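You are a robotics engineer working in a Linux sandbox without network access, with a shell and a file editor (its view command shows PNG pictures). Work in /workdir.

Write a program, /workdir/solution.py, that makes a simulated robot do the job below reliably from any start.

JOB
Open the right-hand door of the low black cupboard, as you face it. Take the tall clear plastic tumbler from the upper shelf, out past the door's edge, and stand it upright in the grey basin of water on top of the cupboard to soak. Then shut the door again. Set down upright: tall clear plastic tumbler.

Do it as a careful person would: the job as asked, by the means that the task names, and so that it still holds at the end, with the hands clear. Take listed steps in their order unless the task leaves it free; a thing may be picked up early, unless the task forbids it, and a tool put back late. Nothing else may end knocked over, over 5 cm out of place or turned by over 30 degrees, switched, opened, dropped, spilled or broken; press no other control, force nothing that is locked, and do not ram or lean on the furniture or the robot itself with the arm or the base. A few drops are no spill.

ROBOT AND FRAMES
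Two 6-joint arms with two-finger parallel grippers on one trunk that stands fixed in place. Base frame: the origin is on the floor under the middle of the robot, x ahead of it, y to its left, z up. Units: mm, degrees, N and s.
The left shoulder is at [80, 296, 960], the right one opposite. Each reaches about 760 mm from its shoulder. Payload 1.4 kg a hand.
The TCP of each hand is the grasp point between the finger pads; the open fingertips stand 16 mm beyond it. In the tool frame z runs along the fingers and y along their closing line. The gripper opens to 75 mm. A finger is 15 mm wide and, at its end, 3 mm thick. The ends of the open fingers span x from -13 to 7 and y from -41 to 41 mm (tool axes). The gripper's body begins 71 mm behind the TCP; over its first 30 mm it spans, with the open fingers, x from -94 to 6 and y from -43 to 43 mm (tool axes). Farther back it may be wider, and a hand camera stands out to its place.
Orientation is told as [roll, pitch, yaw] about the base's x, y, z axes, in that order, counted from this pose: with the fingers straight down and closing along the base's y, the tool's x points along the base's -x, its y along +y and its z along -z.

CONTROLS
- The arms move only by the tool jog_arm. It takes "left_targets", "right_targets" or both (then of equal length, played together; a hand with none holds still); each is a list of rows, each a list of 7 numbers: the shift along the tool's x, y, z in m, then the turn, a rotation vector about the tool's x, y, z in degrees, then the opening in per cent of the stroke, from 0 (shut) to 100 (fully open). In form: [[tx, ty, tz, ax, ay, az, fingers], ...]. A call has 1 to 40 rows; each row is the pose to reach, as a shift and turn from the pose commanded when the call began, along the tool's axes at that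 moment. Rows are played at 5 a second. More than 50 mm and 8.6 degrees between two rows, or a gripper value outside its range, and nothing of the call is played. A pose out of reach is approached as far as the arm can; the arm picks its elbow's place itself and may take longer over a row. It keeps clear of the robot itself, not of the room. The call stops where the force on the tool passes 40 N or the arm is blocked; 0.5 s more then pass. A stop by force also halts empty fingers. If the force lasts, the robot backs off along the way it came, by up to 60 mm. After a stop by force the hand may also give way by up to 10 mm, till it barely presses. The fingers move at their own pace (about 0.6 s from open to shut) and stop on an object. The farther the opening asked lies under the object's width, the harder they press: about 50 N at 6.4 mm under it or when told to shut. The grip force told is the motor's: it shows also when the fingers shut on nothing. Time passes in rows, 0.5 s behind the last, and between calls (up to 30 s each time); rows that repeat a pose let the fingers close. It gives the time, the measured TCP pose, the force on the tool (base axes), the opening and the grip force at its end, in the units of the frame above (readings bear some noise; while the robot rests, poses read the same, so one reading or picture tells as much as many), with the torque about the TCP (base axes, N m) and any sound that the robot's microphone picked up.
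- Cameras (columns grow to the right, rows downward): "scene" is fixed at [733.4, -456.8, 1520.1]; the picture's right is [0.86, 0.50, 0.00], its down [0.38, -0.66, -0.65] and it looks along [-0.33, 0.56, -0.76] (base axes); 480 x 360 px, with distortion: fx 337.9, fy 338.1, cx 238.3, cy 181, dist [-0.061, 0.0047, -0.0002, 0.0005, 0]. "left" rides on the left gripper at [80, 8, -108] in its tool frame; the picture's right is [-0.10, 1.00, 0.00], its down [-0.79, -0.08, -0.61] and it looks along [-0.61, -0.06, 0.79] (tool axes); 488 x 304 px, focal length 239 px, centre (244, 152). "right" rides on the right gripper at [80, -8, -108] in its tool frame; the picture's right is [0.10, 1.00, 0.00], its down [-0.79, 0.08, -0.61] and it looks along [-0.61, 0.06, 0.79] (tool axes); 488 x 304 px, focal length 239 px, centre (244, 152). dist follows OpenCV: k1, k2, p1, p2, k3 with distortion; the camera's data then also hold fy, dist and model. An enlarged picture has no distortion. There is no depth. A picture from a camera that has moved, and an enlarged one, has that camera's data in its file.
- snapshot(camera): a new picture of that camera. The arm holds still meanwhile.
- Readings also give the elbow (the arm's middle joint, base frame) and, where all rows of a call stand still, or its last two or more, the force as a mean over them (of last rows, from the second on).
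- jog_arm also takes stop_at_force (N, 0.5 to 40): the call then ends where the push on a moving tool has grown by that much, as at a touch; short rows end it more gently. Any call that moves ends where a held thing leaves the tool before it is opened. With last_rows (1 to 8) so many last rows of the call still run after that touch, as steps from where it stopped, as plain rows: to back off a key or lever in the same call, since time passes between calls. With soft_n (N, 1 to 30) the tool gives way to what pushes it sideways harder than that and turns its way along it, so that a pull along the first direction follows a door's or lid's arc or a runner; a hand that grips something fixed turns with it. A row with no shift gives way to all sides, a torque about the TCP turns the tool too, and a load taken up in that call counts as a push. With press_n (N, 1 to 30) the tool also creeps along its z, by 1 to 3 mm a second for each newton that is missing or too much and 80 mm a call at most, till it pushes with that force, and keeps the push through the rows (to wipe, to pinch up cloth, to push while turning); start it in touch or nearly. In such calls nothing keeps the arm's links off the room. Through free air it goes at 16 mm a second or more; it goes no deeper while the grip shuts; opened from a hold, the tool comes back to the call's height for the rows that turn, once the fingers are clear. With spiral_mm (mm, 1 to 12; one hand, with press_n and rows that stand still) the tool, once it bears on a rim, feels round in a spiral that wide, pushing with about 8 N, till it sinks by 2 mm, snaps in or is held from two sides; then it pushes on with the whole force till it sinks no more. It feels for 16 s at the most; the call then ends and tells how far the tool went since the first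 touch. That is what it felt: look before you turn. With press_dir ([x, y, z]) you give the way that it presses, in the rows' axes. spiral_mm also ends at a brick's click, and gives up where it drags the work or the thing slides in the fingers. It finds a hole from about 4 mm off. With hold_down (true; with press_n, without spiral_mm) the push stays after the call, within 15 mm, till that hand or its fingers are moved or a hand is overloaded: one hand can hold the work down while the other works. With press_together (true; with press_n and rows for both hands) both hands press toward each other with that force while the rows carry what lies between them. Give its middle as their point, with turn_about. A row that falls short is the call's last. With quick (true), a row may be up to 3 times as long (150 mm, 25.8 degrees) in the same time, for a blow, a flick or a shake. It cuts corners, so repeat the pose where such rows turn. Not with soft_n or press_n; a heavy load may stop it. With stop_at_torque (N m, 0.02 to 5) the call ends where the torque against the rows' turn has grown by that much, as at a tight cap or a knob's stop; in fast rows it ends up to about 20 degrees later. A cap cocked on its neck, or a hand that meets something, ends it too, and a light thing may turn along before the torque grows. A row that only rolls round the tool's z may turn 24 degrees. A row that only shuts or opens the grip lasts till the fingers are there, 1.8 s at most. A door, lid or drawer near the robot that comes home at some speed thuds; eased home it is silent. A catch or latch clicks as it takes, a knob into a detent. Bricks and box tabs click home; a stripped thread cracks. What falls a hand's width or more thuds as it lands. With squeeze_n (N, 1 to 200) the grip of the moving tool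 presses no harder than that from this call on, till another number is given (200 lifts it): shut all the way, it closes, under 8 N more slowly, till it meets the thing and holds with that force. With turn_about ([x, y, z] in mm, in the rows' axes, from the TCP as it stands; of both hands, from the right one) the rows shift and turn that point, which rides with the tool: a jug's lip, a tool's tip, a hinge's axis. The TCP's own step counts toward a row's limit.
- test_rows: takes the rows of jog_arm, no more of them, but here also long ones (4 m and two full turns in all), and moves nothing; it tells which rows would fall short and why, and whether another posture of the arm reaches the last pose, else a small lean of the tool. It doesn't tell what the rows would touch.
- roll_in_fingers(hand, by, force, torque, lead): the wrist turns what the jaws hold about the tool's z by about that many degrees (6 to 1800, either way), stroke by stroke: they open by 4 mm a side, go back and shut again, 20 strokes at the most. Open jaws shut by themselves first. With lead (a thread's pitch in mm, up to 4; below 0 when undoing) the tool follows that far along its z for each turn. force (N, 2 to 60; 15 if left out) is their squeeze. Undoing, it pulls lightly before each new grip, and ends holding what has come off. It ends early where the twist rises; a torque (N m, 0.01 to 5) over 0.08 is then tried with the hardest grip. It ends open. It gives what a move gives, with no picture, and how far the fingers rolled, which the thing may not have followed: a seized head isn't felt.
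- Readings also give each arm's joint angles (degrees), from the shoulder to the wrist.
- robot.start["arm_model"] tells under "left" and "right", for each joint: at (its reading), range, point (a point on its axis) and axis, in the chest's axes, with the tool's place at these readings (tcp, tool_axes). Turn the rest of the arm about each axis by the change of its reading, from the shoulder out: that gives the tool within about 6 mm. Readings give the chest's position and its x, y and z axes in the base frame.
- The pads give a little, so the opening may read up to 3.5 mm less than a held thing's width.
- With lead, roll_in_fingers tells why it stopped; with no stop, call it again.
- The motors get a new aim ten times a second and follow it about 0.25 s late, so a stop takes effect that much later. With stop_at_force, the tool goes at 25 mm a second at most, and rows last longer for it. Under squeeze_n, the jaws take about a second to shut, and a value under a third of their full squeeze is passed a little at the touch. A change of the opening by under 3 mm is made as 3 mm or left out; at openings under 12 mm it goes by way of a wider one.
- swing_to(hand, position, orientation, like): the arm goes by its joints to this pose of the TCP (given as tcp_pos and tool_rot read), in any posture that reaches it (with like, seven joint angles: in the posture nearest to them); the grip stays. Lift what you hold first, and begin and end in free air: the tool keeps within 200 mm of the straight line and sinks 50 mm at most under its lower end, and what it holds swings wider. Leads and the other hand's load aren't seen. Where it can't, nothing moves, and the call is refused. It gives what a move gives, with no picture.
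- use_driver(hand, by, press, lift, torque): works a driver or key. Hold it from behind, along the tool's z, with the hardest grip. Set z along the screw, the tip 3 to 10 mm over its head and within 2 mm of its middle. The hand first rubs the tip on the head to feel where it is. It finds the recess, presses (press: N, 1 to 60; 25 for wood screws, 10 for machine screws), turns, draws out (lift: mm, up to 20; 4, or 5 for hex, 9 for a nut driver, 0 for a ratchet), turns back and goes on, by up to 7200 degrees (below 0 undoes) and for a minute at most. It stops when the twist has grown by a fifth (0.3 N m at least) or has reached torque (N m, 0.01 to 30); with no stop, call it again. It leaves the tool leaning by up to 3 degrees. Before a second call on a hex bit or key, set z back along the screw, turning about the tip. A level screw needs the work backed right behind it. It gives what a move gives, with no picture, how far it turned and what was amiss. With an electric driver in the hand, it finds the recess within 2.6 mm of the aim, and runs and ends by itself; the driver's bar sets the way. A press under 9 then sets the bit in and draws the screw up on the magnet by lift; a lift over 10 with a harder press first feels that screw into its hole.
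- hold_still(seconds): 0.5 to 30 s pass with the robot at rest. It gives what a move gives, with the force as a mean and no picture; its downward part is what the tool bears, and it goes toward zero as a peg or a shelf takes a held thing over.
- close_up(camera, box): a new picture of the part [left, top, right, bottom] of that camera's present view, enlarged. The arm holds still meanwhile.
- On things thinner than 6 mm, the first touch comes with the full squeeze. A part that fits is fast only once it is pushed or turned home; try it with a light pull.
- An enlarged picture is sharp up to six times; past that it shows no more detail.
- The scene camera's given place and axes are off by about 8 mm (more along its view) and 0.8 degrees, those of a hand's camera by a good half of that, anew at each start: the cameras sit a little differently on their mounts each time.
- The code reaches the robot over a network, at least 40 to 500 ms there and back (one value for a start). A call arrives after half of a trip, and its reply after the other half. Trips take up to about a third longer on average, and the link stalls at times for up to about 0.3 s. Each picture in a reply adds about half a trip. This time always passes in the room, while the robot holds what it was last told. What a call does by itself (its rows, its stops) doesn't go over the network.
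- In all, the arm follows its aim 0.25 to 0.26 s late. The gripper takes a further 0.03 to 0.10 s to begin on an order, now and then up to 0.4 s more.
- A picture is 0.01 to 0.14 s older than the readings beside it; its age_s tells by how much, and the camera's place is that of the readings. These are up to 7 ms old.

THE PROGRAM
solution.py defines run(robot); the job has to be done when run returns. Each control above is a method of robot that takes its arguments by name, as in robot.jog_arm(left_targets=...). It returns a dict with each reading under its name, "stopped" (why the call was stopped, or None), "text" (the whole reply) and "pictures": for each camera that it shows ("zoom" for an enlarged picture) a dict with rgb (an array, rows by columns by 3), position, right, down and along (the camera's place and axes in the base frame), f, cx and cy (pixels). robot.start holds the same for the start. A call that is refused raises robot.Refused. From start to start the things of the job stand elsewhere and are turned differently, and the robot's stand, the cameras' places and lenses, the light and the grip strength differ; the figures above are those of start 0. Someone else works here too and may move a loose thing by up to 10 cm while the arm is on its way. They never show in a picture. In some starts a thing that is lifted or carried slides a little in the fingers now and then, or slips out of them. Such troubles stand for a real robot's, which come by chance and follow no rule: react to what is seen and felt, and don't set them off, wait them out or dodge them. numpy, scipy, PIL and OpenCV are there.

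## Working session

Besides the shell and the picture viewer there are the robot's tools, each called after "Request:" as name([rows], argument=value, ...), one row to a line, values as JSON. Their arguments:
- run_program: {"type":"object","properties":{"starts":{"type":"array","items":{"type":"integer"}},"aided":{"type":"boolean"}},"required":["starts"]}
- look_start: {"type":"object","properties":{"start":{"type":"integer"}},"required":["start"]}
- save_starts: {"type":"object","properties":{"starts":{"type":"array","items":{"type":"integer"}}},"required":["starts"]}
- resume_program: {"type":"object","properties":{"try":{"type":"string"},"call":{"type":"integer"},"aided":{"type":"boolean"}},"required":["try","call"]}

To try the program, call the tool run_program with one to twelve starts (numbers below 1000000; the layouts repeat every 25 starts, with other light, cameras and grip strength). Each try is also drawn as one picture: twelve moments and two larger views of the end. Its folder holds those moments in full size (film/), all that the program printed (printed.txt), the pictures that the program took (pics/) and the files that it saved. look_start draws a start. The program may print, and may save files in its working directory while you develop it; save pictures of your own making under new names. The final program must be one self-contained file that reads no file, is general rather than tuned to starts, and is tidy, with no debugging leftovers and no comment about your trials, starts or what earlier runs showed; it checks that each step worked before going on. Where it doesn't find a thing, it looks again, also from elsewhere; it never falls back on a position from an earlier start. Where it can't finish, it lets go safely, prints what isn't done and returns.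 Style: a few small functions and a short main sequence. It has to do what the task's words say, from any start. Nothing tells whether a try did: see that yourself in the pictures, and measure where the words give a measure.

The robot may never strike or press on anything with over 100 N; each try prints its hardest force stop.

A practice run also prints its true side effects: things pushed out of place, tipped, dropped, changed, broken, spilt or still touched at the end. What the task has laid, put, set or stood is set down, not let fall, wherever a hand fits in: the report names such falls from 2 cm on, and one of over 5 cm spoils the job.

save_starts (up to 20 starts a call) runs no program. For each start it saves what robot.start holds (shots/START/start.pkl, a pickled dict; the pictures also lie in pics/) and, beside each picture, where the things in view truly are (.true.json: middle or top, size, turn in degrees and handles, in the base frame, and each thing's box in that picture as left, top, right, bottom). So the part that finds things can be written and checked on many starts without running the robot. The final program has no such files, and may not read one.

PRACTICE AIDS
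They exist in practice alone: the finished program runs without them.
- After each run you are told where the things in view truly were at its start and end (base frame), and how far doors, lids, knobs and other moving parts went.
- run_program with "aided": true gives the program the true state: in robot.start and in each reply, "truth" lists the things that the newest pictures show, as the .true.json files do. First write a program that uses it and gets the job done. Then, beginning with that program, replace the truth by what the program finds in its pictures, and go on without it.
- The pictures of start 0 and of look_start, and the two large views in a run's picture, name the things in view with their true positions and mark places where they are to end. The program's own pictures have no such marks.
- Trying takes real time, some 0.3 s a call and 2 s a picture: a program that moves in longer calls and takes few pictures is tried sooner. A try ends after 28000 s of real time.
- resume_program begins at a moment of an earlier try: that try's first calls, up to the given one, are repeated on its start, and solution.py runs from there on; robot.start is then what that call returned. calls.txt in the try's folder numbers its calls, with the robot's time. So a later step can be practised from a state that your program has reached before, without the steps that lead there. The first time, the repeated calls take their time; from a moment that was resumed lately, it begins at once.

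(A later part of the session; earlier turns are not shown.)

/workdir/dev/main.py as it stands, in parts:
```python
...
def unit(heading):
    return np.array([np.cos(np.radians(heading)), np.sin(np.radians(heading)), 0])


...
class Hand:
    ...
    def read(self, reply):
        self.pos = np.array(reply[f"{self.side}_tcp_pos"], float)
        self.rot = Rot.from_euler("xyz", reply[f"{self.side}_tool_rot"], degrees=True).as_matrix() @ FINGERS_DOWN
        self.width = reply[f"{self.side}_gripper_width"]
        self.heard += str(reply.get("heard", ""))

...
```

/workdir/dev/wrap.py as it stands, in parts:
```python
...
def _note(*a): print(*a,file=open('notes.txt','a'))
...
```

Request:
run_program(starts=[134,135,136,137,139,140,141,142,144,145,146,147])

```text
start 134: the program ran to its end; ended at 140 s after 84 calls; force stops 0; side effects: none; picture: runs/023_start134/film.png
truly, at the start (base frame, mm): right black cupboard door middle [569.0, 118.0, 441.0], turned to 0.0 degrees (shut 0.0, open 108.0); carton front flap middle [468.0, 395.0, 998.0], turned to -0.0 degrees (shut 0.0, open 200.0); carton right flap middle [537.0, 363.0, 994.0], turned to -0.0 degrees (shut 0.0, open 200.0); spares carton middle [502.0, 417.0, 896.0], turned -57.0 degrees; carton back flap middle [536.0, 439.0, 998.0], turned to -0.0 degrees (shut 0.0, open 200.0)
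truly, at the end (base frame, mm): right black cupboard door middle [569.0, 118.0, 441.0], turned to 0.0 degrees (shut 0.0, open 108.0); tall tumbler middle [775.0, 234.0, 874.0], turned -64.0 degrees; water basin top [780.0, 234.0, 804.0], turned 21.0 degrees; carton front flap middle [468.0, 395.0, 998.0], turned to -0.0 degrees (shut 0.0, open 200.0); carton right flap middle [537.0, 363.0, 994.0], turned to -0.0 degrees (shut 0.0, open 200.0); carton back flap middle [536.0, 439.0, 998.0], turned to -0.0 degrees (shut 0.0, open 200.0); spares carton middle [502.0, 417.0, 896.0], turned -57.0 degrees; left black cupboard door middle [287.0, 400.0, 441.0], turned to 0.0 degrees (shut 0.0, open 108.0)
truly, parts that move: right black cupboard door turns from 0 (shut) to 108 (open) degrees: 0 at the start, 0 to 88.6 on the way, 0 at the end; carton front flap turns from 0 (shut) to 200 (open) degrees: -0 at the start, -0 to -0 on the way, -0 at the end; carton right flap turns from 0 (shut) to 200 (open) degrees: -0 at the start, -0 to -0 on the way, -0 at the end; carton back flap turns from 0 (shut) to 200 (open) degrees: -0 at the start, -0 to -0 on the way, -0 at the end; left black cupboard door turns from 0 (shut) to 108 (open) degrees: 0 at the start, 0 to 0 on the way, 0 at the end

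start 135: the program ran to its end; ended at 124 s after 83 calls; force stops 0; side effects: none; picture: runs/023_start135/film.png
truly, at the start (base frame, mm): right black cupboard door middle [499.0, 188.0, 441.0], turned to 0.0 degrees (shut 0.0, open 108.0); water basin top [697.0, 235.0, 804.0], turned 168.0 degrees; carton front flap middle [397.0, 466.0, 998.0], turned to -0.0 degrees (shut 0.0, open 200.0); carton right flap middle [467.0, 433.0, 994.0], turned to -0.0 degrees (shut 0.0, open 200.0); carton back flap middle [465.0, 510.0, 998.0], turned to -0.0 degrees (shut 0.0, open 200.0); spares carton middle [431.0, 488.0, 896.0], turned -57.0 degrees; water basin middle [697.0, 235.0, 829.0], turned 168.0 degrees
truly, at the end (base frame, mm): right black cupboard door middle [499.0, 188.0, 441.0], turned to 0.0 degrees (shut 0.0, open 108.0); tall tumbler middle [699.0, 237.0, 874.0], turned -74.0 degrees; water basin top [697.0, 235.0, 804.0], turned 168.0 degrees; carton front flap middle [397.0, 466.0, 998.0], turned to -0.0 degrees (shut 0.0, open 200.0); carton right flap middle [467.0, 433.0, 994.0], turned to -0.0 degrees (shut 0.0, open 200.0); carton back flap middle [465.0, 510.0, 998.0], turned to -0.0 degrees (shut 0.0, open 200.0); spares carton middle [431.0, 488.0, 896.0], turned -57.0 degrees; left black cupboard door middle [217.0, 470.0, 441.0], turned to 0.0 degrees (shut 0.0, open 108.0); water basin middle [697.0, 235.0, 829.0], turned 168.0 degrees
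truly, parts that move: right black cupboard door turns from 0 (shut) to 108 (open) degrees: 0 at the start, 0 to 88.7 on the way, 0 at the end; carton front flap turns from 0 (shut) to 200 (open) degrees: -0 at the start, -0 to -0 on the way, -0 at the end; carton right flap turns from 0 (shut) to 200 (open) degrees: -0 at the start, -0 to -0 on the way, -0 at the end; carton back flap turns from 0 (shut) to 200 (open) degrees: -0 at the start, -0 to -0 on the way, -0 at the end; left black cupboard door turns from 0 (shut) to 108 (open) degrees: 0 at the start, 0 to 0 on the way, 0 at the end

start 136: the program ran to its end; ended at 154 s after 87 calls; force stops 0; side effects: none; picture: runs/023_start136/film.png
truly, at the start (base frame, mm): right black cupboard door middle [499.0, 259.0, 441.0], turned to 0.0 degrees (shut 0.0, open 108.0); carton front flap middle [397.0, 537.0, 998.0], turned to -0.0 degrees (shut 0.0, open 200.0); carton right flap middle [467.0, 504.0, 994.0], turned to -0.0 degrees (shut 0.0, open 200.0); spares carton middle [431.0, 559.0, 896.0], turned -57.0 degrees; carton back flap middle [465.0, 581.0, 998.0], turned to -0.0 degrees (shut 0.0, open 200.0)
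truly, at the end (base frame, mm): right black cupboard door middle [499.0, 259.0, 441.0], turned to 0.0 degrees (shut 0.0, open 108.0); tall tumbler middle [670.0, 418.0, 874.0], turned -45.0 degrees; water basin top [675.0, 417.0, 804.0], turned -5.0 degrees; carton right flap middle [467.0, 504.0, 994.0], turned to -0.0 degrees (shut 0.0, open 200.0); carton front flap middle [397.0, 537.0, 998.0], turned to -0.0 degrees (shut 0.0, open 200.0); carton back flap middle [465.0, 581.0, 998.0], turned to -0.0 degrees (shut 0.0, open 200.0); spares carton middle [431.0, 559.0, 896.0], turned -57.0 degrees; left black cupboard door middle [217.0, 541.0, 441.0], turned to 0.0 degrees (shut 0.0, open 108.0); water basin middle [675.0, 417.0, 829.0], turned -5.0 degrees
truly, parts that move: right black cupboard door turns from 0 (shut) to 108 (open) degrees: 0 at the start, 0 to 90.4 on the way, 0 at the end; carton front flap turns from 0 (shut) to 200 (open) degrees: -0 at the start, -0 to -0 on the way, -0 at the end; carton right flap turns from 0 (shut) to 200 (open) degrees: -0 at the start, -0 to -0 on the way, -0 at the end; carton back flap turns from 0 (shut) to 200 (open) degrees: -0 at the start, -0 to -0 on the way, -0 at the end; left black cupboard door turns from 0 (shut) to 108 (open) degrees: 0 at the start, 0 to 0 on the way, 0 at the end

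start 137: the program ran to its end; ended at 132 s after 83 calls; force stops 0; side effects: none; picture: runs/023_start137/film.png
truly, at the start (base frame, mm): right black cupboard door middle [534.0, 153.0, 441.0], turned to 0.0 degrees (shut 0.0, open 108.0); carton front flap middle [432.0, 431.0, 998.0], turned to -0.0 degrees (shut 0.0, open 200.0); carton right flap middle [502.0, 398.0, 994.0], turned to -0.0 degrees (shut 0.0, open 200.0); spares carton middle [467.0, 453.0, 896.0], turned -57.0 degrees; carton back flap middle [501.0, 475.0, 998.0], turned to -0.0 degrees (shut 0.0, open 200.0); water basin middle [705.0, 230.0, 829.0], turned -27.0 degrees
truly, at the end (base frame, mm): right black cupboard door middle [534.0, 153.0, 441.0], turned to 0.0 degrees (shut 0.0, open 108.0); tall tumbler middle [701.0, 232.0, 874.0], turned -51.0 degrees; water basin top [705.0, 230.0, 804.0], turned -27.0 degrees; carton front flap middle [432.0, 431.0, 998.0], turned to -0.0 degrees (shut 0.0, open 200.0); carton right flap middle [502.0, 398.0, 994.0], turned to -0.0 degrees (shut 0.0, open 200.0); carton back flap middle [501.0, 475.0, 998.0], turned to -0.0 degrees (shut 0.0, open 200.0); spares carton middle [467.0, 453.0, 896.0], turned -57.0 degrees; left black cupboard door middle [252.0, 435.0, 441.0], turned to 0.0 degrees (shut 0.0, open 108.0); water basin middle [705.0, 230.0, 829.0], turned -27.0 degrees
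truly, parts that move: right black cupboard door turns from 0 (shut) to 108 (open) degrees: 0 at the start, 0 to 90.3 on the way, 0 at the end; carton front flap turns from 0 (shut) to 200 (open) degrees: -0 at the start, -0 to -0 on the way, -0 at the end; carton right flap turns from 0 (shut) to 200 (open) degrees: -0 at the start, -0 to -0 on the way, -0 at the end; carton back flap turns from 0 (shut) to 200 (open) degrees: -0 at the start, -0 to -0 on the way, -0 at the end; left black cupboard door turns from 0 (shut) to 108 (open) degrees: 0 at the start, 0 to 0 on the way, 0 at the end

start 139: the program ran to its end; ended at 133 s after 85 calls; force stops 0; side effects: none; picture: runs/023_start139/film.png
truly, at the start (base frame, mm): right black cupboard door middle [534.0, 224.0, 441.0], turned to 0.0 degrees (shut 0.0, open 108.0); water basin top [727.0, 346.0, 804.0], turned -31.0 degrees; carton front flap middle [433.0, 501.0, 998.0], turned to -0.0 degrees (shut 0.0, open 200.0); carton right flap middle [502.0, 469.0, 994.0], turned to -0.0 degrees (shut 0.0, open 200.0); spares carton middle [467.0, 523.0, 896.0], turned -57.0 degrees; carton back flap middle [501.0, 545.0, 998.0], turned to -0.0 degrees (shut 0.0, open 200.0)
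truly, at the end (base frame, mm): right black cupboard door middle [534.0, 224.0, 441.0], turned to 0.0 degrees (shut 0.0, open 108.0); tall tumbler middle [719.0, 355.0, 874.0], turned -80.0 degrees; water basin top [727.0, 346.0, 804.0], turned -32.0 degrees; carton front flap middle [433.0, 501.0, 998.0], turned to -0.0 degrees (shut 0.0, open 200.0); carton right flap middle [502.0, 469.0, 994.0], turned to -0.0 degrees (shut 0.0, open 200.0); carton back flap middle [501.0, 545.0, 998.0], turned to -0.0 degrees (shut 0.0, open 200.0); spares carton middle [467.0, 523.0, 896.0], turned -57.0 degrees; left black cupboard door middle [252.0, 506.0, 441.0], turned to 0.0 degrees (shut 0.0, open 108.0); water basin middle [727.0, 346.0, 829.0], turned -32.0 degrees
truly, parts that move: right black cupboard door turns from 0 (shut) to 108 (open) degrees: 0 at the start, 0 to 88.2 on the way, 0 at the end; carton front flap turns from 0 (shut) to 200 (open) degrees: -0 at the start, -0 to -0 on the way, -0 at the end; carton right flap turns from 0 (shut) to 200 (open) degrees: -0 at the start, -0 to -0 on the way, -0 at the end; carton back flap turns from 0 (shut) to 200 (open) degrees: -0 at the start, -0 to -0 on the way, -0 at the end; left black cupboard door turns from 0 (shut) to 108 (open) degrees: 0 at the start, 0 to 0 on the way, 0 at the end

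start 140: the program ran to its end; ended at 131 s after 82 calls; force stops 0; side effects: none; picture: runs/023_start140/film.png
truly, at the start (base frame, mm): right black cupboard door middle [534.0, 153.0, 441.0], turned to 0.0 degrees (shut 0.0, open 108.0); water basin top [737.0, 229.0, 804.0], turned -89.0 degrees; carton front flap middle [432.0, 431.0, 998.0], turned to -0.0 degrees (shut 0.0, open 200.0); carton right flap middle [502.0, 398.0, 994.0], turned to -0.0 degrees (shut 0.0, open 200.0); spares carton middle [467.0, 453.0, 896.0], turned -57.0 degrees; carton back flap middle [501.0, 475.0, 998.0], turned to -0.0 degrees (shut 0.0, open 200.0)
truly, at the end (base frame, mm): right black cupboard door middle [534.0, 153.0, 441.0], turned to 0.0 degrees (shut 0.0, open 108.0); tall tumbler middle [737.0, 215.0, 874.0], turned -127.0 degrees; water basin top [737.0, 229.0, 804.0], turned -89.0 degrees; carton front flap middle [432.0, 431.0, 998.0], turned to -0.0 degrees (shut 0.0, open 200.0); carton right flap middle [502.0, 398.0, 994.0], turned to -0.0 degrees (shut 0.0, open 200.0); carton back flap middle [501.0, 475.0, 998.0], turned to -0.0 degrees (shut 0.0, open 200.0); spares carton middle [467.0, 453.0, 896.0], turned -57.0 degrees; left black cupboard door middle [252.0, 435.0, 441.0], turned to 0.0 degrees (shut 0.0, open 108.0); water basin middle [737.0, 229.0, 829.0], turned -89.0 degrees
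truly, parts that move: right black cupboard door turns from 0 (shut) to 108 (open) degrees: 0 at the start, 0 to 88.1 on the way, 0 at the end; carton front flap turns from 0 (shut) to 200 (open) degrees: -0 at the start, -0 to -0 on the way, -0 at the end; carton right flap turns from 0 (shut) to 200 (open) degrees: -0 at the start, -0 to -0 on the way, -0 at the end; carton back flap turns from 0 (shut) to 200 (open) degrees: -0 at the start, -0 to -0 on the way, -0 at the end; left black cupboard door turns from 0 (shut) to 108 (open) degrees: 0 at the start, 0 to 0 on the way, 0 at the end

start 141: the program ran to its end; ended at 150 s after 84 calls; force stops 0; side effects: none; picture: runs/023_start141/film.png
truly, at the start (base frame, mm): right black cupboard door middle [498.0, 259.0, 441.0], turned to 0.0 degrees (shut 0.0, open 108.0); water basin top [610.0, 298.0, 804.0], turned -4.0 degrees; carton right flap middle [467.0, 504.0, 994.0], turned to -0.0 degrees (shut 0.0, open 200.0); carton front flap middle [397.0, 537.0, 998.0], turned to -0.0 degrees (shut 0.0, open 200.0); water basin middle [610.0, 298.0, 829.0], turned -4.0 degrees; spares carton middle [431.0, 559.0, 896.0], turned -57.0 degrees; carton back flap middle [465.0, 581.0, 998.0], turned to -0.0 degrees (shut 0.0, open 200.0)
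truly, at the end (base frame, mm): right black cupboard door middle [498.0, 259.0, 441.0], turned to 0.0 degrees (shut 0.0, open 108.0); tall tumbler middle [604.0, 301.0, 874.0], turned -41.0 degrees; water basin top [610.0, 298.0, 804.0], turned -4.0 degrees; carton right flap middle [467.0, 504.0, 994.0], turned to -0.0 degrees (shut 0.0, open 200.0); carton front flap middle [397.0, 537.0, 998.0], turned to -0.0 degrees (shut 0.0, open 200.0); water basin middle [610.0, 298.0, 829.0], turned -4.0 degrees; carton back flap middle [465.0, 581.0, 998.0], turned to -0.0 degrees (shut 0.0, open 200.0); spares carton middle [431.0, 559.0, 896.0], turned -57.0 degrees; left black cupboard door middle [217.0, 541.0, 441.0], turned to 0.0 degrees (shut 0.0, open 108.0)
truly, parts that move: right black cupboard door turns from 0 (shut) to 108 (open) degrees: 0 at the start, 0 to 89.2 on the way, 0 at the end; carton right flap turns from 0 (shut) to 200 (open) degrees: -0 at the start, -0 to -0 on the way, -0 at the end; carton front flap turns from 0 (shut) to 200 (open) degrees: -0 at the start, -0 to -0 on the way, -0 at the end; carton back flap turns from 0 (shut) to 200 (open) degrees: -0 at the start, -0 to -0 on the way, -0 at the end; left black cupboard door turns from 0 (shut) to 108 (open) degrees: 0 at the start, 0 to 0 on the way, 0 at the end

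start 142: the program ran to its end; ended at 135 s after 85 calls; force stops 0; side effects: none; picture: runs/023_start142/film.png
truly, at the start (base frame, mm): right black cupboard door middle [569.0, 189.0, 441.0], turned to 0.0 degrees (shut 0.0, open 108.0); carton front flap middle [468.0, 466.0, 998.0], turned to -0.0 degrees (shut 0.0, open 200.0); carton right flap middle [537.0, 434.0, 994.0], turned to -0.0 degrees (shut 0.0, open 200.0); spares carton middle [502.0, 488.0, 896.0], turned -57.0 degrees; carton back flap middle [536.0, 510.0, 998.0], turned to -0.0 degrees (shut 0.0, open 200.0)
truly, at the end (base frame, mm): right black cupboard door middle [569.0, 189.0, 441.0], turned to 0.0 degrees (shut 0.0, open 108.0); tall tumbler middle [775.0, 340.0, 874.0], turned -89.0 degrees; water basin top [776.0, 337.0, 804.0], turned 91.0 degrees; carton front flap middle [468.0, 466.0, 998.0], turned to -0.0 degrees (shut 0.0, open 200.0); carton right flap middle [537.0, 434.0, 994.0], turned to -0.0 degrees (shut 0.0, open 200.0); carton back flap middle [536.0, 510.0, 998.0], turned to -0.0 degrees (shut 0.0, open 200.0); spares carton middle [502.0, 488.0, 896.0], turned -57.0 degrees; left black cupboard door middle [287.0, 470.0, 441.0], turned to 0.0 degrees (shut 0.0, open 108.0)
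truly, parts that move: right black cupboard door turns from 0 (shut) to 108 (open) degrees: 0 at the start, 0 to 90.2 on the way, 0 at the end; carton front flap turns from 0 (shut) to 200 (open) degrees: -0 at the start, -0 to -0 on the way, -0 at the end; carton right flap turns from 0 (shut) to 200 (open) degrees: -0 at the start, -0 to -0 on the way, -0 at the end; carton back flap turns from 0 (shut) to 200 (open) degrees: -0 at the start, -0 to -0 on the way, -0 at the end; left black cupboard door turns from 0 (shut) to 108 (open) degrees: 0 at the start, 0 to 0 on the way, 0 at the end

start 144: the program ran to its end; ended at 121 s after 84 calls; force stops 0; side effects: none; picture: runs/023_start144/film.png
truly, at the start (base frame, mm): right black cupboard door middle [499.0, 189.0, 441.0], turned to 0.0 degrees (shut 0.0, open 108.0); water basin top [698.0, 352.0, 804.0], turned 12.0 degrees; carton front flap middle [397.0, 466.0, 998.0], turned to -0.0 degrees (shut 0.0, open 200.0); carton right flap middle [467.0, 434.0, 994.0], turned to -0.0 degrees (shut 0.0, open 200.0); spares carton middle [431.0, 488.0, 896.0], turned -57.0 degrees; carton back flap middle [465.0, 510.0, 998.0], turned to -0.0 degrees (shut 0.0, open 200.0); water basin middle [698.0, 352.0, 829.0], turned 12.0 degrees
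truly, at the end (base frame, mm): right black cupboard door middle [498.0, 189.0, 441.0], turned to 0.0 degrees (shut 0.0, open 108.0); tall tumbler middle [693.0, 356.0, 874.0], turned 95.0 degrees; water basin top [698.0, 352.0, 804.0], turned 12.0 degrees; carton front flap middle [397.0, 466.0, 998.0], turned to -0.0 degrees (shut 0.0, open 200.0); carton right flap middle [467.0, 434.0, 994.0], turned to -0.0 degrees (shut 0.0, open 200.0); carton back flap middle [465.0, 510.0, 998.0], turned to -0.0 degrees (shut 0.0, open 200.0); spares carton middle [431.0, 488.0, 896.0], turned -57.0 degrees; left black cupboard door middle [217.0, 470.0, 441.0], turned to 0.0 degrees (shut 0.0, open 108.0)
truly, parts that move: right black cupboard door turns from 0 (shut) to 108 (open) degrees: 0 at the start, 0 to 89.5 on the way, 0 at the end; carton front flap turns from 0 (shut) to 200 (open) degrees: -0 at the start, -0 to -0 on the way, -0 at the end; carton right flap turns from 0 (shut) to 200 (open) degrees: -0 at the start, -0 to -0 on the way, -0 at the end; carton back flap turns from 0 (shut) to 200 (open) degrees: -0 at the start, -0 to -0 on the way, -0 at the end; left black cupboard door turns from 0 (shut) to 108 (open) degrees: 0 at the start, 0 to 0 on the way, 0 at the end

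start 145: the program ran to its end; ended at 129 s after 85 calls; force stops 0; side effects: none; picture: runs/023_start145/film.png
truly, at the start (base frame, mm): right black cupboard door middle [640.0, 118.0, 441.0], turned to 0.0 degrees (shut 0.0, open 108.0); water basin top [744.0, 249.0, 804.0], turned 137.0 degrees; carton front flap middle [539.0, 395.0, 998.0], turned to -0.0 degrees (shut 0.0, open 200.0); carton right flap middle [608.0, 363.0, 994.0], turned to -0.0 degrees (shut 0.0, open 200.0); spares carton middle [573.0, 417.0, 896.0], turned -57.0 degrees; carton back flap middle [607.0, 440.0, 998.0], turned to -0.0 degrees (shut 0.0, open 200.0)
truly, at the end (base frame, mm): right black cupboard door middle [640.0, 118.0, 441.0], turned to 0.0 degrees (shut 0.0, open 108.0); tall tumbler middle [743.0, 244.0, 874.0], turned -55.0 degrees; water basin top [744.0, 249.0, 804.0], turned 137.0 degrees; carton front flap middle [539.0, 395.0, 998.0], turned to -0.0 degrees (shut 0.0, open 200.0); carton right flap middle [608.0, 363.0, 994.0], turned to -0.0 degrees (shut 0.0, open 200.0); carton back flap middle [607.0, 440.0, 998.0], turned to -0.0 degrees (shut 0.0, open 200.0); spares carton middle [573.0, 417.0, 896.0], turned -57.0 degrees; water basin middle [744.0, 249.0, 829.0], turned 137.0 degrees; left black cupboard door middle [358.0, 400.0, 441.0], turned to 0.0 degrees (shut 0.0, open 108.0)
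truly, parts that move: right black cupboard door turns from 0 (shut) to 108 (open) degrees: 0 at the start, 0 to 89.8 on the way, 0 at the end; carton front flap turns from 0 (shut) to 200 (open) degrees: -0 at the start, -0 to -0 on the way, -0 at the end; carton right flap turns from 0 (shut) to 200 (open) degrees: -0 at the start, -0 to -0 on the way, -0 at the end; carton back flap turns from 0 (shut) to 200 (open) degrees: -0 at the start, -0 to -0 on the way, -0 at the end; left black cupboard door turns from 0 (shut) to 108 (open) degrees: 0 at the start, 0 to 0 on the way, 0 at the end

start 146: the program ran to its end; ended at 136 s after 82 calls; force stops 0; side effects: none; picture: runs/023_start146/film.png
truly, at the start (base frame, mm): right black cupboard door middle [463.0, 224.0, 441.0], turned to 0.0 degrees (shut 0.0, open 108.0); water basin top [612.0, 307.0, 804.0], turned 141.0 degrees; carton right flap middle [431.0, 469.0, 994.0], turned to -0.0 degrees (shut 0.0, open 200.0); carton front flap middle [362.0, 501.0, 998.0], turned to -0.0 degrees (shut 0.0, open 200.0); spares carton middle [396.0, 523.0, 896.0], turned -57.0 degrees; carton back flap middle [430.0, 546.0, 998.0], turned to -0.0 degrees (shut 0.0, open 200.0); water basin middle [612.0, 307.0, 829.0], turned 141.0 degrees
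truly, at the end (base frame, mm): right black cupboard door middle [463.0, 224.0, 441.0], turned to 0.0 degrees (shut 0.0, open 108.0); tall tumbler middle [618.0, 316.0, 874.0], turned -45.0 degrees; water basin top [612.0, 307.0, 804.0], turned 141.0 degrees; carton right flap middle [431.0, 469.0, 994.0], turned to -0.0 degrees (shut 0.0, open 200.0); carton front flap middle [362.0, 501.0, 998.0], turned to -0.0 degrees (shut 0.0, open 200.0); carton back flap middle [430.0, 546.0, 998.0], turned to -0.0 degrees (shut 0.0, open 200.0); spares carton middle [396.0, 523.0, 896.0], turned -57.0 degrees; water basin middle [612.0, 307.0, 829.0], turned 141.0 degrees; left black cupboard door middle [181.0, 506.0, 441.0], turned to 0.0 degrees (shut 0.0, open 108.0)
truly, parts that move: right black cupboard door turns from 0 (shut) to 108 (open) degrees: 0 at the start, 0 to 88.4 on the way, 0 at the end; carton right flap turns from 0 (shut) to 200 (open) degrees: -0 at the start, -0 to -0 on the way, -0 at the end; carton front flap turns from 0 (shut) to 200 (open) degrees: -0 at the start, -0 to -0 on the way, -0 at the end; carton back flap turns from 0 (shut) to 200 (open) degrees: -0 at the start, -0 to -0 on the way, -0 at the end; left black cupboard door turns from 0 (shut) to 108 (open) degrees: 0 at the start, 0 to 0 on the way, 0 at the end

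start 147: the program ran to its end; ended at 127 s after 85 calls; force stops 0; side effects: none; picture: runs/023_start147/film.png
truly, at the start (base frame, mm): right black cupboard door middle [569.0, 118.0, 441.0], turned to 0.0 degrees (shut 0.0, open 108.0); carton front flap middle [468.0, 395.0, 998.0], turned to -0.0 degrees (shut 0.0, open 200.0); carton right flap middle [537.0, 363.0, 994.0], turned to -0.0 degrees (shut 0.0, open 200.0); spares carton middle [502.0, 417.0, 896.0], turned -57.0 degrees; carton back flap middle [536.0, 439.0, 998.0], turned to -0.0 degrees (shut 0.0, open 200.0)
truly, at the end (base frame, mm): right black cupboard door middle [569.0, 118.0, 441.0], turned to 0.0 degrees (shut 0.0, open 108.0); tall tumbler middle [716.0, 181.0, 874.0], turned 32.0 degrees; water basin top [723.0, 163.0, 804.0], turned -68.0 degrees; carton front flap middle [468.0, 395.0, 998.0], turned to -0.0 degrees (shut 0.0, open 200.0); carton right flap middle [537.0, 363.0, 994.0], turned to -0.0 degrees (shut 0.0, open 200.0); carton back flap middle [536.0, 439.0, 998.0], turned to -0.0 degrees (shut 0.0, open 200.0); spares carton middle [502.0, 417.0, 896.0], turned -57.0 degrees; left black cupboard door middle [287.0, 400.0, 441.0], turned to 0.0 degrees (shut 0.0, open 108.0); water basin middle [723.0, 163.0, 829.0], turned -68.0 degrees
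truly, parts that move: right black cupboard door turns from 0 (shut) to 108 (open) degrees: 0 at the start, 0 to 86.9 on the way, 0 at the end; carton front flap turns from 0 (shut) to 200 (open) degrees: -0 at the start, -0 to -0 on the way, -0 at the end; carton right flap turns from 0 (shut) to 200 (open) degrees: -0 at the start, -0 to -0 on the way, -0 at the end; carton back flap turns from 0 (shut) to 200 (open) degrees: -0 at the start, -0 to -0 on the way, -0 at the end; left black cupboard door turns from 0 (shut) to 108 (open) degrees: 0 at the start, 0 to 0 on the way, 0 at the end
```

```bash
cd /workdir; python dev/rep.py '023*' | cut -c1-330; cat dev/wrap.py; cat dev/rep.py
```

```text
023_start134 find_cD:70 calibrF:81,89 grip_hD:68,62 find_bB:73,76 find_tF:46 close_T:64,69,74,76,68 held_tT:59,49 check_B:76 check_T:44
       plan [44.4 12. 0. ] local [ 62. 272. 450.] hinge [705. -21. 0.] yaw 44.4
      width 55.4..55.8 stems [99, 90] tilts [[-1.0, 0.0], [-1.0, 2.0]]
      shut calls 7 click at [6]
023_start135 find_cD:74 calibrF:84,89 grip_hD:80,64 find_bB:74,58 find_tF:48 close_T:61,72,78,74,64 held_tT:52,46 check_B:81 check_T:48
       plan [72.2 20. 5. ] local [ 60. 350. 450.] hinge [625. 50. 0.] yaw 45.2
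      width 56.1..56.1 stems [101, 99] tilts [[1.0, 1.0], [2.0, 2.0]]
      shut calls 8 click at [7]
023_start136 find_cD:76 calibrF:89,87 grip_hD:79,65 find_bB:74,76 find_tF:51 close_T:54,69,72,74,68 held_tT:55,43 check_B:77 check_T:44
       plan [45.1 20. 0. ] local [ 68. 266. 447.] hinge [636. 118. 0.] yaw 45.1
      width 56.1..56.1 stems [99, 99] tilts [[0.0, 1.0], [1.0, 2.0]]
      shut calls 9 click at [8]
023_start137 find_cD:77 calibrF:78,88 grip_hD:80,63 find_bB:81,69 find_tF:58 close_T:59,72,77,75,70 held_tT:56,51 check_B:80 check_T:50
       plan [45.1 20. 0. ] local [ 56. 252. 449.] hinge [669. 24. 0.] yaw 45.1
       75 shut_door t115 r [ 447. -258. 663.] hd 84 pt 28 err [ -1. -5. -17.] 5 F [-1. -1. 0.] w 17.8 ["right hand out of reach, approached as far as the arm can: row 1 (row 1: the arm can't take that pose from this posture; s
      width 56.0..56.0 stems [101, 100] tilts [[-0.0, -0.0], [1.0, 1.0]]
      shut calls 7 click at [6]
023_start139 find_cD:71 calibrF:86,87 grip_hD:79,64 find_bB:75,75 find_tF:56 close_T:62,77,76,76,69 held_tT:59,46 check_B:77 check_T:45
       plan [78.4 12. 5. ] local [ 78. 360. 456.] hinge [661. 86. 0.] yaw 45.4
      width 55.8..55.8 stems [103, 104] tilts [[-2.0, 0.0], [-2.0, -0.0]]
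      shut calls 8 click at [7]
023_start140 find_cD:76 calibrF:78,88 grip_hD:70,62 find_bB:78,65 find_tF:48 close_T:52,74,74,75,70 held_tT:57,52 check_B:80 check_T:47
       plan [44.7 16. 0. ] local [104. 168. 455.] hinge [663. 17. 0.] yaw 44.7
      width 54.8..55.9 stems [99, 99] tilts [[-1.0, 2.0], [-1.0, 3.0]]
      shut calls 7 click at [6]
023_start141 find_cD:75 calibrF:88,86 grip_hD:72,65 find_bB:81,69 find_tF:36,48 close_T:52,64,70,73,67 held_tT:51,48 check_B:80 check_T:43
       plan [36. 20. 0.] local [ 84. 104. 458.] hinge [626. 129. 0.] yaw 45.0
      width 55.8..55.8 stems [100, 101] tilts [[-1.0, -0.0], [-0.0, 1.0]]
      shut calls 6 click at [5]
023_start142 find_cD:73 calibrF:85,88 grip_hD:78,60 find_bB:77,75 find_tF:52 close_T:61,71,74,73,69 held_tT:61,52 check_B:80 check_T:45
       plan [45. 20. 0.] local [ 64. 283. 448.] hinge [708. 47. 0.] yaw 45.0
      width 56.0..56.0 stems [101, 101] tilts [[-0.0, 1.0], [0.0, -0.0]]
      shut calls 8 click at [7]
023_start144 find_cD:72 calibrF:84,87 grip_hD:77,64 find_bB:80,76 find_tF:51 close_T:68,79,80,74,66 held_tT:58,47 check_B:80 check_T:48
       plan [71.9 12. 5. ] local [ 86. 356. 455.] hinge [630. 53. 0.] yaw 44.9
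      width 54.4..54.8 stems [97, 96] tilts [[-5.0, 6.0], [-6.0, 6.0]]
      shut calls 7 click at [6]
023_start145 find_cD:68 calibrF:79,88 grip_hD:70,63 find_bB:76,70 find_tF:48 close_T:56,68,70,71,66 held_tT:58,47 check_B:78 check_T:49
       plan [36. 20. 0.] local [ 56. 248. 447.] hinge [776. -19. 0.] yaw 45.0
      width 55.2..55.2 stems [100, 101] tilts [[-1.0, -0.0], [0.0, 0.0]]
      shut calls 8 click at [7]
023_start146 find_cD:72 calibrF:85,84 grip_hD:75,60 find_bB:80,79 find_tF:54 close_T:66,72,77,78,74 held_tT:58,50 check_B:81 check_T:49
       plan [44.7 20. 0. ] local [ 58. 260. 455.] hinge [591. 84. 0.] yaw 44.7
      width 55.6..55.8 stems [96, 97] tilts [[1.0, -1.0], [1.0, 1.0]]
      shut calls 8 click at [7]
023_start147 find_cD:71 calibrF:80,88 grip_hD:66,60 find_bB:78,65 find_tF:56 close_T:58,73,72,73,68 held_tT:55,51 check_B:80 check_T:49
       plan [45.5 20. 0. ] local [ 55. 236. 455.] hinge [685. -9. 0.] yaw 45.5
      width 55.6..55.6 stems [101, 101] tilts [[-1.0, -1.0], [-0.0, 0.0]]
      shut calls 8 click at [7]


# ======== development logging
import pickle, sys, traceback
_LOG=[];_run=run;_fit=fit
def _note(*a): print(*a,file=open('notes.txt','a'))
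def _who():
    f=sys._getframe(2);n=[]
    while f and f.f_code.co_name!='run':
        if f.f_code.co_name not in('move','reach','shift','grip','look','swing','swing_door','call','command','_c'): n.append(f.f_code.co_name)
        f=f.f_back
    return n[0] if n else 'run'
_HANDS={};_init=Hand.__init__;_read=Hand.read
def _i(self,robot,side): _HANDS[side]=self;self.goal=None;_init(self,robot,side)
_cmd=Hand.command
def _c(self,goal,control,**a):
    self._g=goal;_cmd(self,goal,control,**a)
Hand.command=_c
def _r(self,o):
    h=self.side;p=np.array(o[h+'_tcp_pos']);R=Rot.from_euler('xyz',o[h+'_tool_rot'],degrees=True).as_matrix()@FINGERS_DOWN
    if self.goal is not None:
        _note('%3d %-14s t%.0f'%(_N[0],_who()[:14],o['time']),h[0],p.round(0),'hd %.0f pt %.0f'%(bearing(R[:,2]),-np.degrees(np.arcsin(R[2,2]))),'err',(p-self._g[0]).round(0),'%.0f'%np.degrees(Rot.from_matrix(R@self._g[1].T).magnitude()),'F',np.round(o[h+'_ft_force']),'w',o[h+'_gripper_width'],
          'STOP '+str(o['stopped']) if o['stopped'] else '',[l for l in o['text'].split('\n') if 'heard' in l or 'out of reach' in l or 'leant' in l] or '')
    _read(self,o)
Hand.__init__=_i;Hand.read=_r;_N=[0]
def fit(view,model,guess,spread,facing=True):
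    pose,q=_fit(view,model,guess,spread,facing)
    name=[k for k in('DOORS','BAR','TUMBLER','FAR_TUMBLER','BASIN','FAR_RIM','FINGERTIPS','MOUTH','LYING') if globals().get(k) is model]
    _note('    fit',_who(),name,'q %.2f'%q,pose.round(1),'-guess',(pose-guess).round(0)[:3])
    _LOG.append(('fit',dict(who=_who(),name=name[0] if name else '',view=view,model=model,guess=np.array(guess,float),spread=spread,facing=facing,pose=pose,q=q,n=_N[0],truth=_T[0])))
    return pose,q
_T=[None];_plan=plan_grip
def plan_grip(hand,cupboard,tumbler,basin):
    r=_plan(hand,cupboard,tumbler,basin);_note('    plan',np.round(r,1),'local',cupboard.local(tumbler[:3]).round(),'hinge',cupboard.at([0,0,0]).round(),'yaw %.1f'%cupboard.yaw);return r
class _Proxy:
    def __init__(s,r): s.r=r;s.start=r.start;s.Refused=r.Refused
    def __getattr__(s,k):
        def call(**kw):
            _N[0]+=1;o=getattr(s.r,k)(**kw)
            if 'truth' in o and o.get('pictures'): _T[0]=o['truth']
            _LOG.append((k,{a:b for a,b in o.items() if a!='pictures'}));return o
        return call
def run(robot):
    np.set_printoptions(suppress=True,linewidth=250)
    try: _run(_Proxy(robot))
    except Exception: print(traceback.format_exc()[-600:])
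    finally: pickle.dump(_LOG,open('log.pkl','wb'))
"""compact report of runs"""
import sys,glob,pickle,re,numpy as np
np.set_printoptions(suppress=True,precision=0,linewidth=220)
for pat in sys.argv[1:]:
  for r in sorted(glob.glob('/workdir/runs/'+pat),key=lambda r:(r.split('/')[-1][:3],int(r.split('start')[-1]))):
    L=pickle.load(open(r+'/log.pkl','rb'));N=open(r+'/notes.txt').read().split('\n')
    q={}
    for k,o in L:
        if k=='fit': q.setdefault(o['who'][:6]+o['name'][0],[]).append('%.0f'%(100*o['q']))
    print(r.split('/')[-1],' '.join(k+':'+','.join(v) for k,v in q.items()))
    for l in N:
        if 'plan' in l or 'STOP' in l or 'out of' in l or 'thud' in l or 'leant' in l: print('     ',re.sub(' +',' ',l)[:220])
    seen=[]
    for k,o in L:
        if k=='fit' and o['truth'] and o['who'] in('find_basin','find_tumbler','close_in','find_cupboard'):
            for t in o['truth']:
                if t['name']=='tall tumbler' and t['centre'][2]<700 and (not seen or np.abs(np.subtract(seen[-1][1],t['centre'])).max()>2): seen.append((o['n'],t['centre']))
    if seen: print('      tumbler',seen)
    w=[o['left_gripper_width'] for k,o in L if k=='jog_arm' and 40<o['left_gripper_width']<70]
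    if w: print('      width %.1f..%.1f'%(min(w),max(w)),'stems',[round(o['view']['tcp'][2]-o['pose'][2]) for k,o in L if k=='fit' and o['who']=='held_tumbler'],'tilts',[o['pose'][4:].round().tolist() for k,o in L if k=='fit' and o['who']=='held_tumbler'])
    c=[l for l in N if 'shut_door' in l]
    if c: print('      shut calls',len(c),'click at',[i for i,l in enumerate(c) if 'click' in l])
    p=open(r+'/printed.txt').read().strip()
    if p: print('      PRINTED',p[-300:])
```

View /workdir/runs/023_start147/film.png

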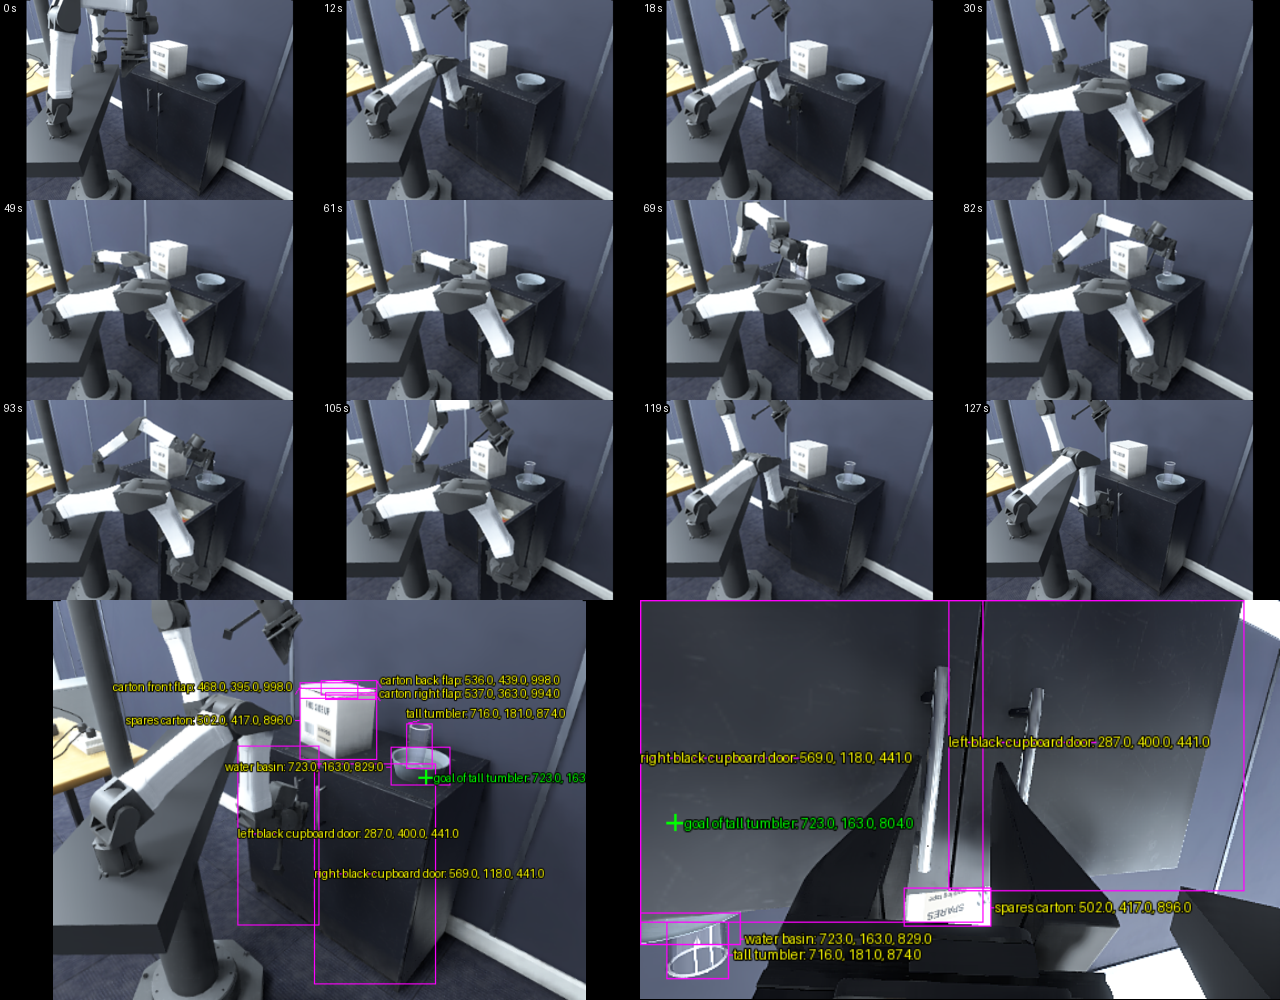

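```bash
cd /workdir; python - <<'E'
import glob,re,collections
d=collections.defaultdict(list)
for r in sorted(glob.glob('runs/02*_start*')):
    try: N=open(r+'/notes.txt').read()
    except: continue
    s=int(r.split('start')[-1])
    m=re.findall(r'local \[\s*([-\d.]+)\s+([-\d.]+)',N)
    d[s%25].append((s,[(int(float(a)),int(float(b))) for a,b in m]))
for k in sorted(d): print(k,d[k])
E
ls runs/023_start147; tail -5 runs/023_start147/calls.txt; grep -v fit runs/023_start147/notes.txt | sed -n 35,75p | cut -c1-150
```

```text
0 [(100, [(64, 260)])]
1 [(101, [(49, 236)])]
2 [(102, [(51, 259)])]
3 [(103, [(59, 280)])]
4 [(104, [(61, 211)])]
5 [(105, [(69, 234)])]
6 [(56, [(58, 262)]), (56, [(66, 263)])]
7 [(132, [(56, 365)])]
8 [(83, [(93, 349)])]
9 [(84, [(78, 274)]), (134, [(62, 272)])]
10 [(35, [(64, 347)]), (135, [(60, 350)])]
11 [(111, [(70, 273)]), (136, [(68, 266)])]
12 [(112, [(58, 249)]), (137, [(56, 252)])]
13 [(113, [(65, 302)])]
14 [(64, [(76, 358)]), (89, [(72, 357)]), (139, [(78, 360)])]
15 [(65, [(164, 153), (161, 151), (152, 151), (158, 152), (151, 151)]), (65, [(171, 155), (104, 170)]), (140, [(104, 168)])]
16 [(91, [(76, 103)]), (141, [(84, 104)])]
17 [(67, [(67, 281)]), (92, [(63, 282)]), (142, [(64, 283)])]
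18 [(118, [(56, 263)])]
19 [(69, [(94, 359)]), (69, [(95, 360)]), (144, [(86, 356)])]
20 [(45, [(55, 250)]), (145, [(56, 248)])]
21 [(96, [(59, 260)]), (146, [(58, 260)])]
22 [(97, [(55, 238)]), (147, [(55, 236)])]
23 [(123, [(69, 267)])]
24 [(74, [(64, 111)])]
calls.txt
film
film.png
log.pkl
notes.txt
pics
printed.txt
solution.py
81 122.3 s jog_arm
82 123.2 s jog_arm
83 124.0 s jog_arm
84 125.1 s jog_arm
85 127.2 s jog_arm
 49 lower_until_it t80 l [706. 178. 983.] hd 27 pt 21 err [-3. -1.  3.] 0 F [ 8. -4.  2.] w 55.6  
 50 lower_until_it t81 l [706. 178. 977.] hd 27 pt 21 err [-3. -1.  2.] 0 F [ 1. -1.  1.] w 55.6  
 51 lower_until_it t82 l [707. 178. 975.] hd 27 pt 21 err [-2. -1.  5.] 0 F [ 1. -0.  1.] w 55.6  
 52 lower_until_it t83 l [706. 178. 966.] hd 27 pt 21 err [-2. -0.  2.] 0 F [-6.  2.  0.] w 55.6  
 53 lower_until_it t84 l [706. 178. 962.] hd 27 pt 21 err [-3. -0.  2.] 0 F [ 1. -1. -0.] w 55.6  
 54 lower_until_it t85 l [707. 178. 960.] hd 27 pt 21 err [-2. -1.  5.] 0 F [ 1. -2.  1.] w 55.6  
 55 lower_until_it t86 l [707. 178. 954.] hd 27 pt 21 err [-2. -1.  4.] 0 F [ 0. -1.  1.] w 55.6  
 56 lower_until_it t86 l [707. 178. 949.] hd 27 pt 21 err [-2. -1.  4.] 0 F [ 2. -1.  1.] w 55.6  
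 57 lower_until_it t87 l [707. 178. 944.] hd 27 pt 21 err [-2. -1.  4.] 0 F [ 0. -0.  2.] w 55.6  
 58 lower_until_it t88 l [707. 178. 939.] hd 27 pt 21 err [-2. -1.  4.] 0 F [ 0. -1.  1.] w 55.6  
 59 lower_until_it t89 l [708. 178. 934.] hd 27 pt 21 err [-1. -1.  4.] 0 F [ 1. -0.  1.] w 55.6  
 60 lower_until_it t90 l [707. 178. 928.] hd 27 pt 21 err [-2. -0.  3.] 0 F [ 3. -2.  2.] w 55.6  
 61 lower_until_it t91 l [708. 178. 925.] hd 27 pt 21 err [-1. -1.  5.] 0 F [-0.  0.  1.] w 55.6  
 62 lower_until_it t92 l [707. 179. 919.] hd 27 pt 21 err [-2. -0.  4.] 0 F [-2. -1.  1.] w 55.6  
 63 lower_until_it t93 l [708. 178. 917.] hd 27 pt 21 err [-1. -1.  7.] 0 F [-2.  0.  1.] w 55.6  
 64 lower_until_it t94 l [707. 178. 911.] hd 27 pt 21 err [-1. -1.  6.] 0 F [ 0. -0.  2.] w 55.6  
 65 lower_until_it t94 l [708. 178. 908.] hd 27 pt 20 err [-1. -1.  8.] 1 F [-0. -1.  1.] w 55.6  
 66 lower_until_it t95 l [709. 178. 906.] hd 27 pt 20 err [ 0. -1. 11.] 1 F [ 1. -2.  3.] w 55.6  
 67 lower_until_it t96 l [711. 177. 906.] hd 26 pt 19 err [ 2. -2. 16.] 2 F [ 1. -2.  2.] w 55.6  
 68 lower_until_it t97 l [713. 177. 905.] hd 26 pt 19 err [ 4. -2. 20.] 3 F [-1. -0.  2.] w 55.6  
 69 lower_until_it t98 l [713. 177. 906.] hd 26 pt 19 err [ 4. -2. 11.] 3 F [ 4. -2. -0.] w 55.6  
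 70 stand_in_basin t99 l [710. 178. 901.] hd 26 pt 20 err [ 1. -1.  6.] 1 F [-1. -0.  0.] w 74.6  
 71 stand_in_basin t101 l [662. 154. 953.] hd 26 pt 21 err [ 2.  0. -7.] 0 F [ 7. -3. -1.] w 74.6  
 72 stand_in_basin t103 l [600.  72. 992.] hd 27 pt 21 err [ -1.  -0. -13.] 1 F [-1.  2. -3.] w 74.6  
 73 check_standing t105 l [ 524.   86. 1036.] hd 17 pt 50 err [-1.  0.  3.] 0 F [-6.  5. -5.] w 74.6  
 75 park           t109 l [ 332.  250. 1120.] hd 10 pt 58 err [ 2. -0. -0.] 0 F [ 3. -2.  5.] w 74.6  
 76 shut_door      t110 r [ 459. -289.  662.] hd 84 pt 28 err [-11.  -3. -18.] 3 F [ 0. -3. -6.] w 18.2  
 77 shut_door      t119 r [374. 161. 686.] hd 72 pt 20 err [2. 2. 6.] 1 F [-3. -2.  3.] w 18.2  
 78 shut_door      t120 r [379. 167. 686.] hd 70 pt 20 err [2. 2. 6.] 1 F [-0. -2.  2.] w 18.2  
 79 shut_door      t121 r [381. 170. 686.] hd 69 pt 20 err [2. 1. 6.] 1 F [-2. -3.  4.] w 18.2  
 80 shut_door      t121 r [384. 174. 686.] hd 68 pt 20 err [3. 1. 6.] 1 F [-2. -3.  4.] w 18.2  
 81 shut_door      t122 r [386. 178. 686.] hd 67 pt 20 err [3. 1. 6.] 1 F [-2. -4.  5.] w 18.2  
 82 shut_door      t123 r [388. 180. 686.] hd 67 pt 20 err [2. 0. 6.] 1 F [-1. -4.  4.] w 18.2  
 83 shut_door      t124 r [391. 184. 687.] hd 66 pt 20 err [3. 1. 7.] 1 F [-2. -4.  1.] w 18.2  ['heard: click']
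 84 leave_handle   t125 r [391. 185. 687.] hd 66 pt 20 err [3. 1. 7.] 1 F [-2. -3.  3.] w 33.3  
 85 leave_handle   t127 r [346.  92. 687.] hd 66 pt 22 err [-1. -1. -8.] 1 F [ 1.  2. -4.] w 33.3  
```

```bash
cd /workdir; cat dev/mk.sh; cat > dev/fault.py <<'E'


# ======== development: made-up errors, to exercise the recovery branches
_run2=run;_fb=find_basin;_ft=find_tumbler;_S={}
def find_basin(hand,cupboard):
    p=_fb(hand,cupboard);_S['nb']=_S.get('nb',0)+1
    if _S['nb']==2 and _S['kind']=='basin':
        p=p.copy();p[:3]+=_S['d']*unit(_S['dir']);_note('    FAULT basin',_S)
    return p
def run(robot):
    g=np.random.default_rng(int(abs(sum(robot.start['left_joint angles'])+sum(robot.start['left_ft_force']))*1000))
    _S.update(kind='basin',d=g.choice([45,55,70,90]),dir=g.uniform(-150,30))
    _run2(robot)
E
cat dev/main.py dev/wrap.py dev/fault.py > solution.py; python -c "import ast;ast.parse(open('solution.py').read())"
```

```text
cd /workdir/dev; cat main.py wrap.py > ../solution.py; python -m pyflakes main.py 2>/dev/null; python -c "import sys;sys.path.insert(0,'/workdir');import solution"
```

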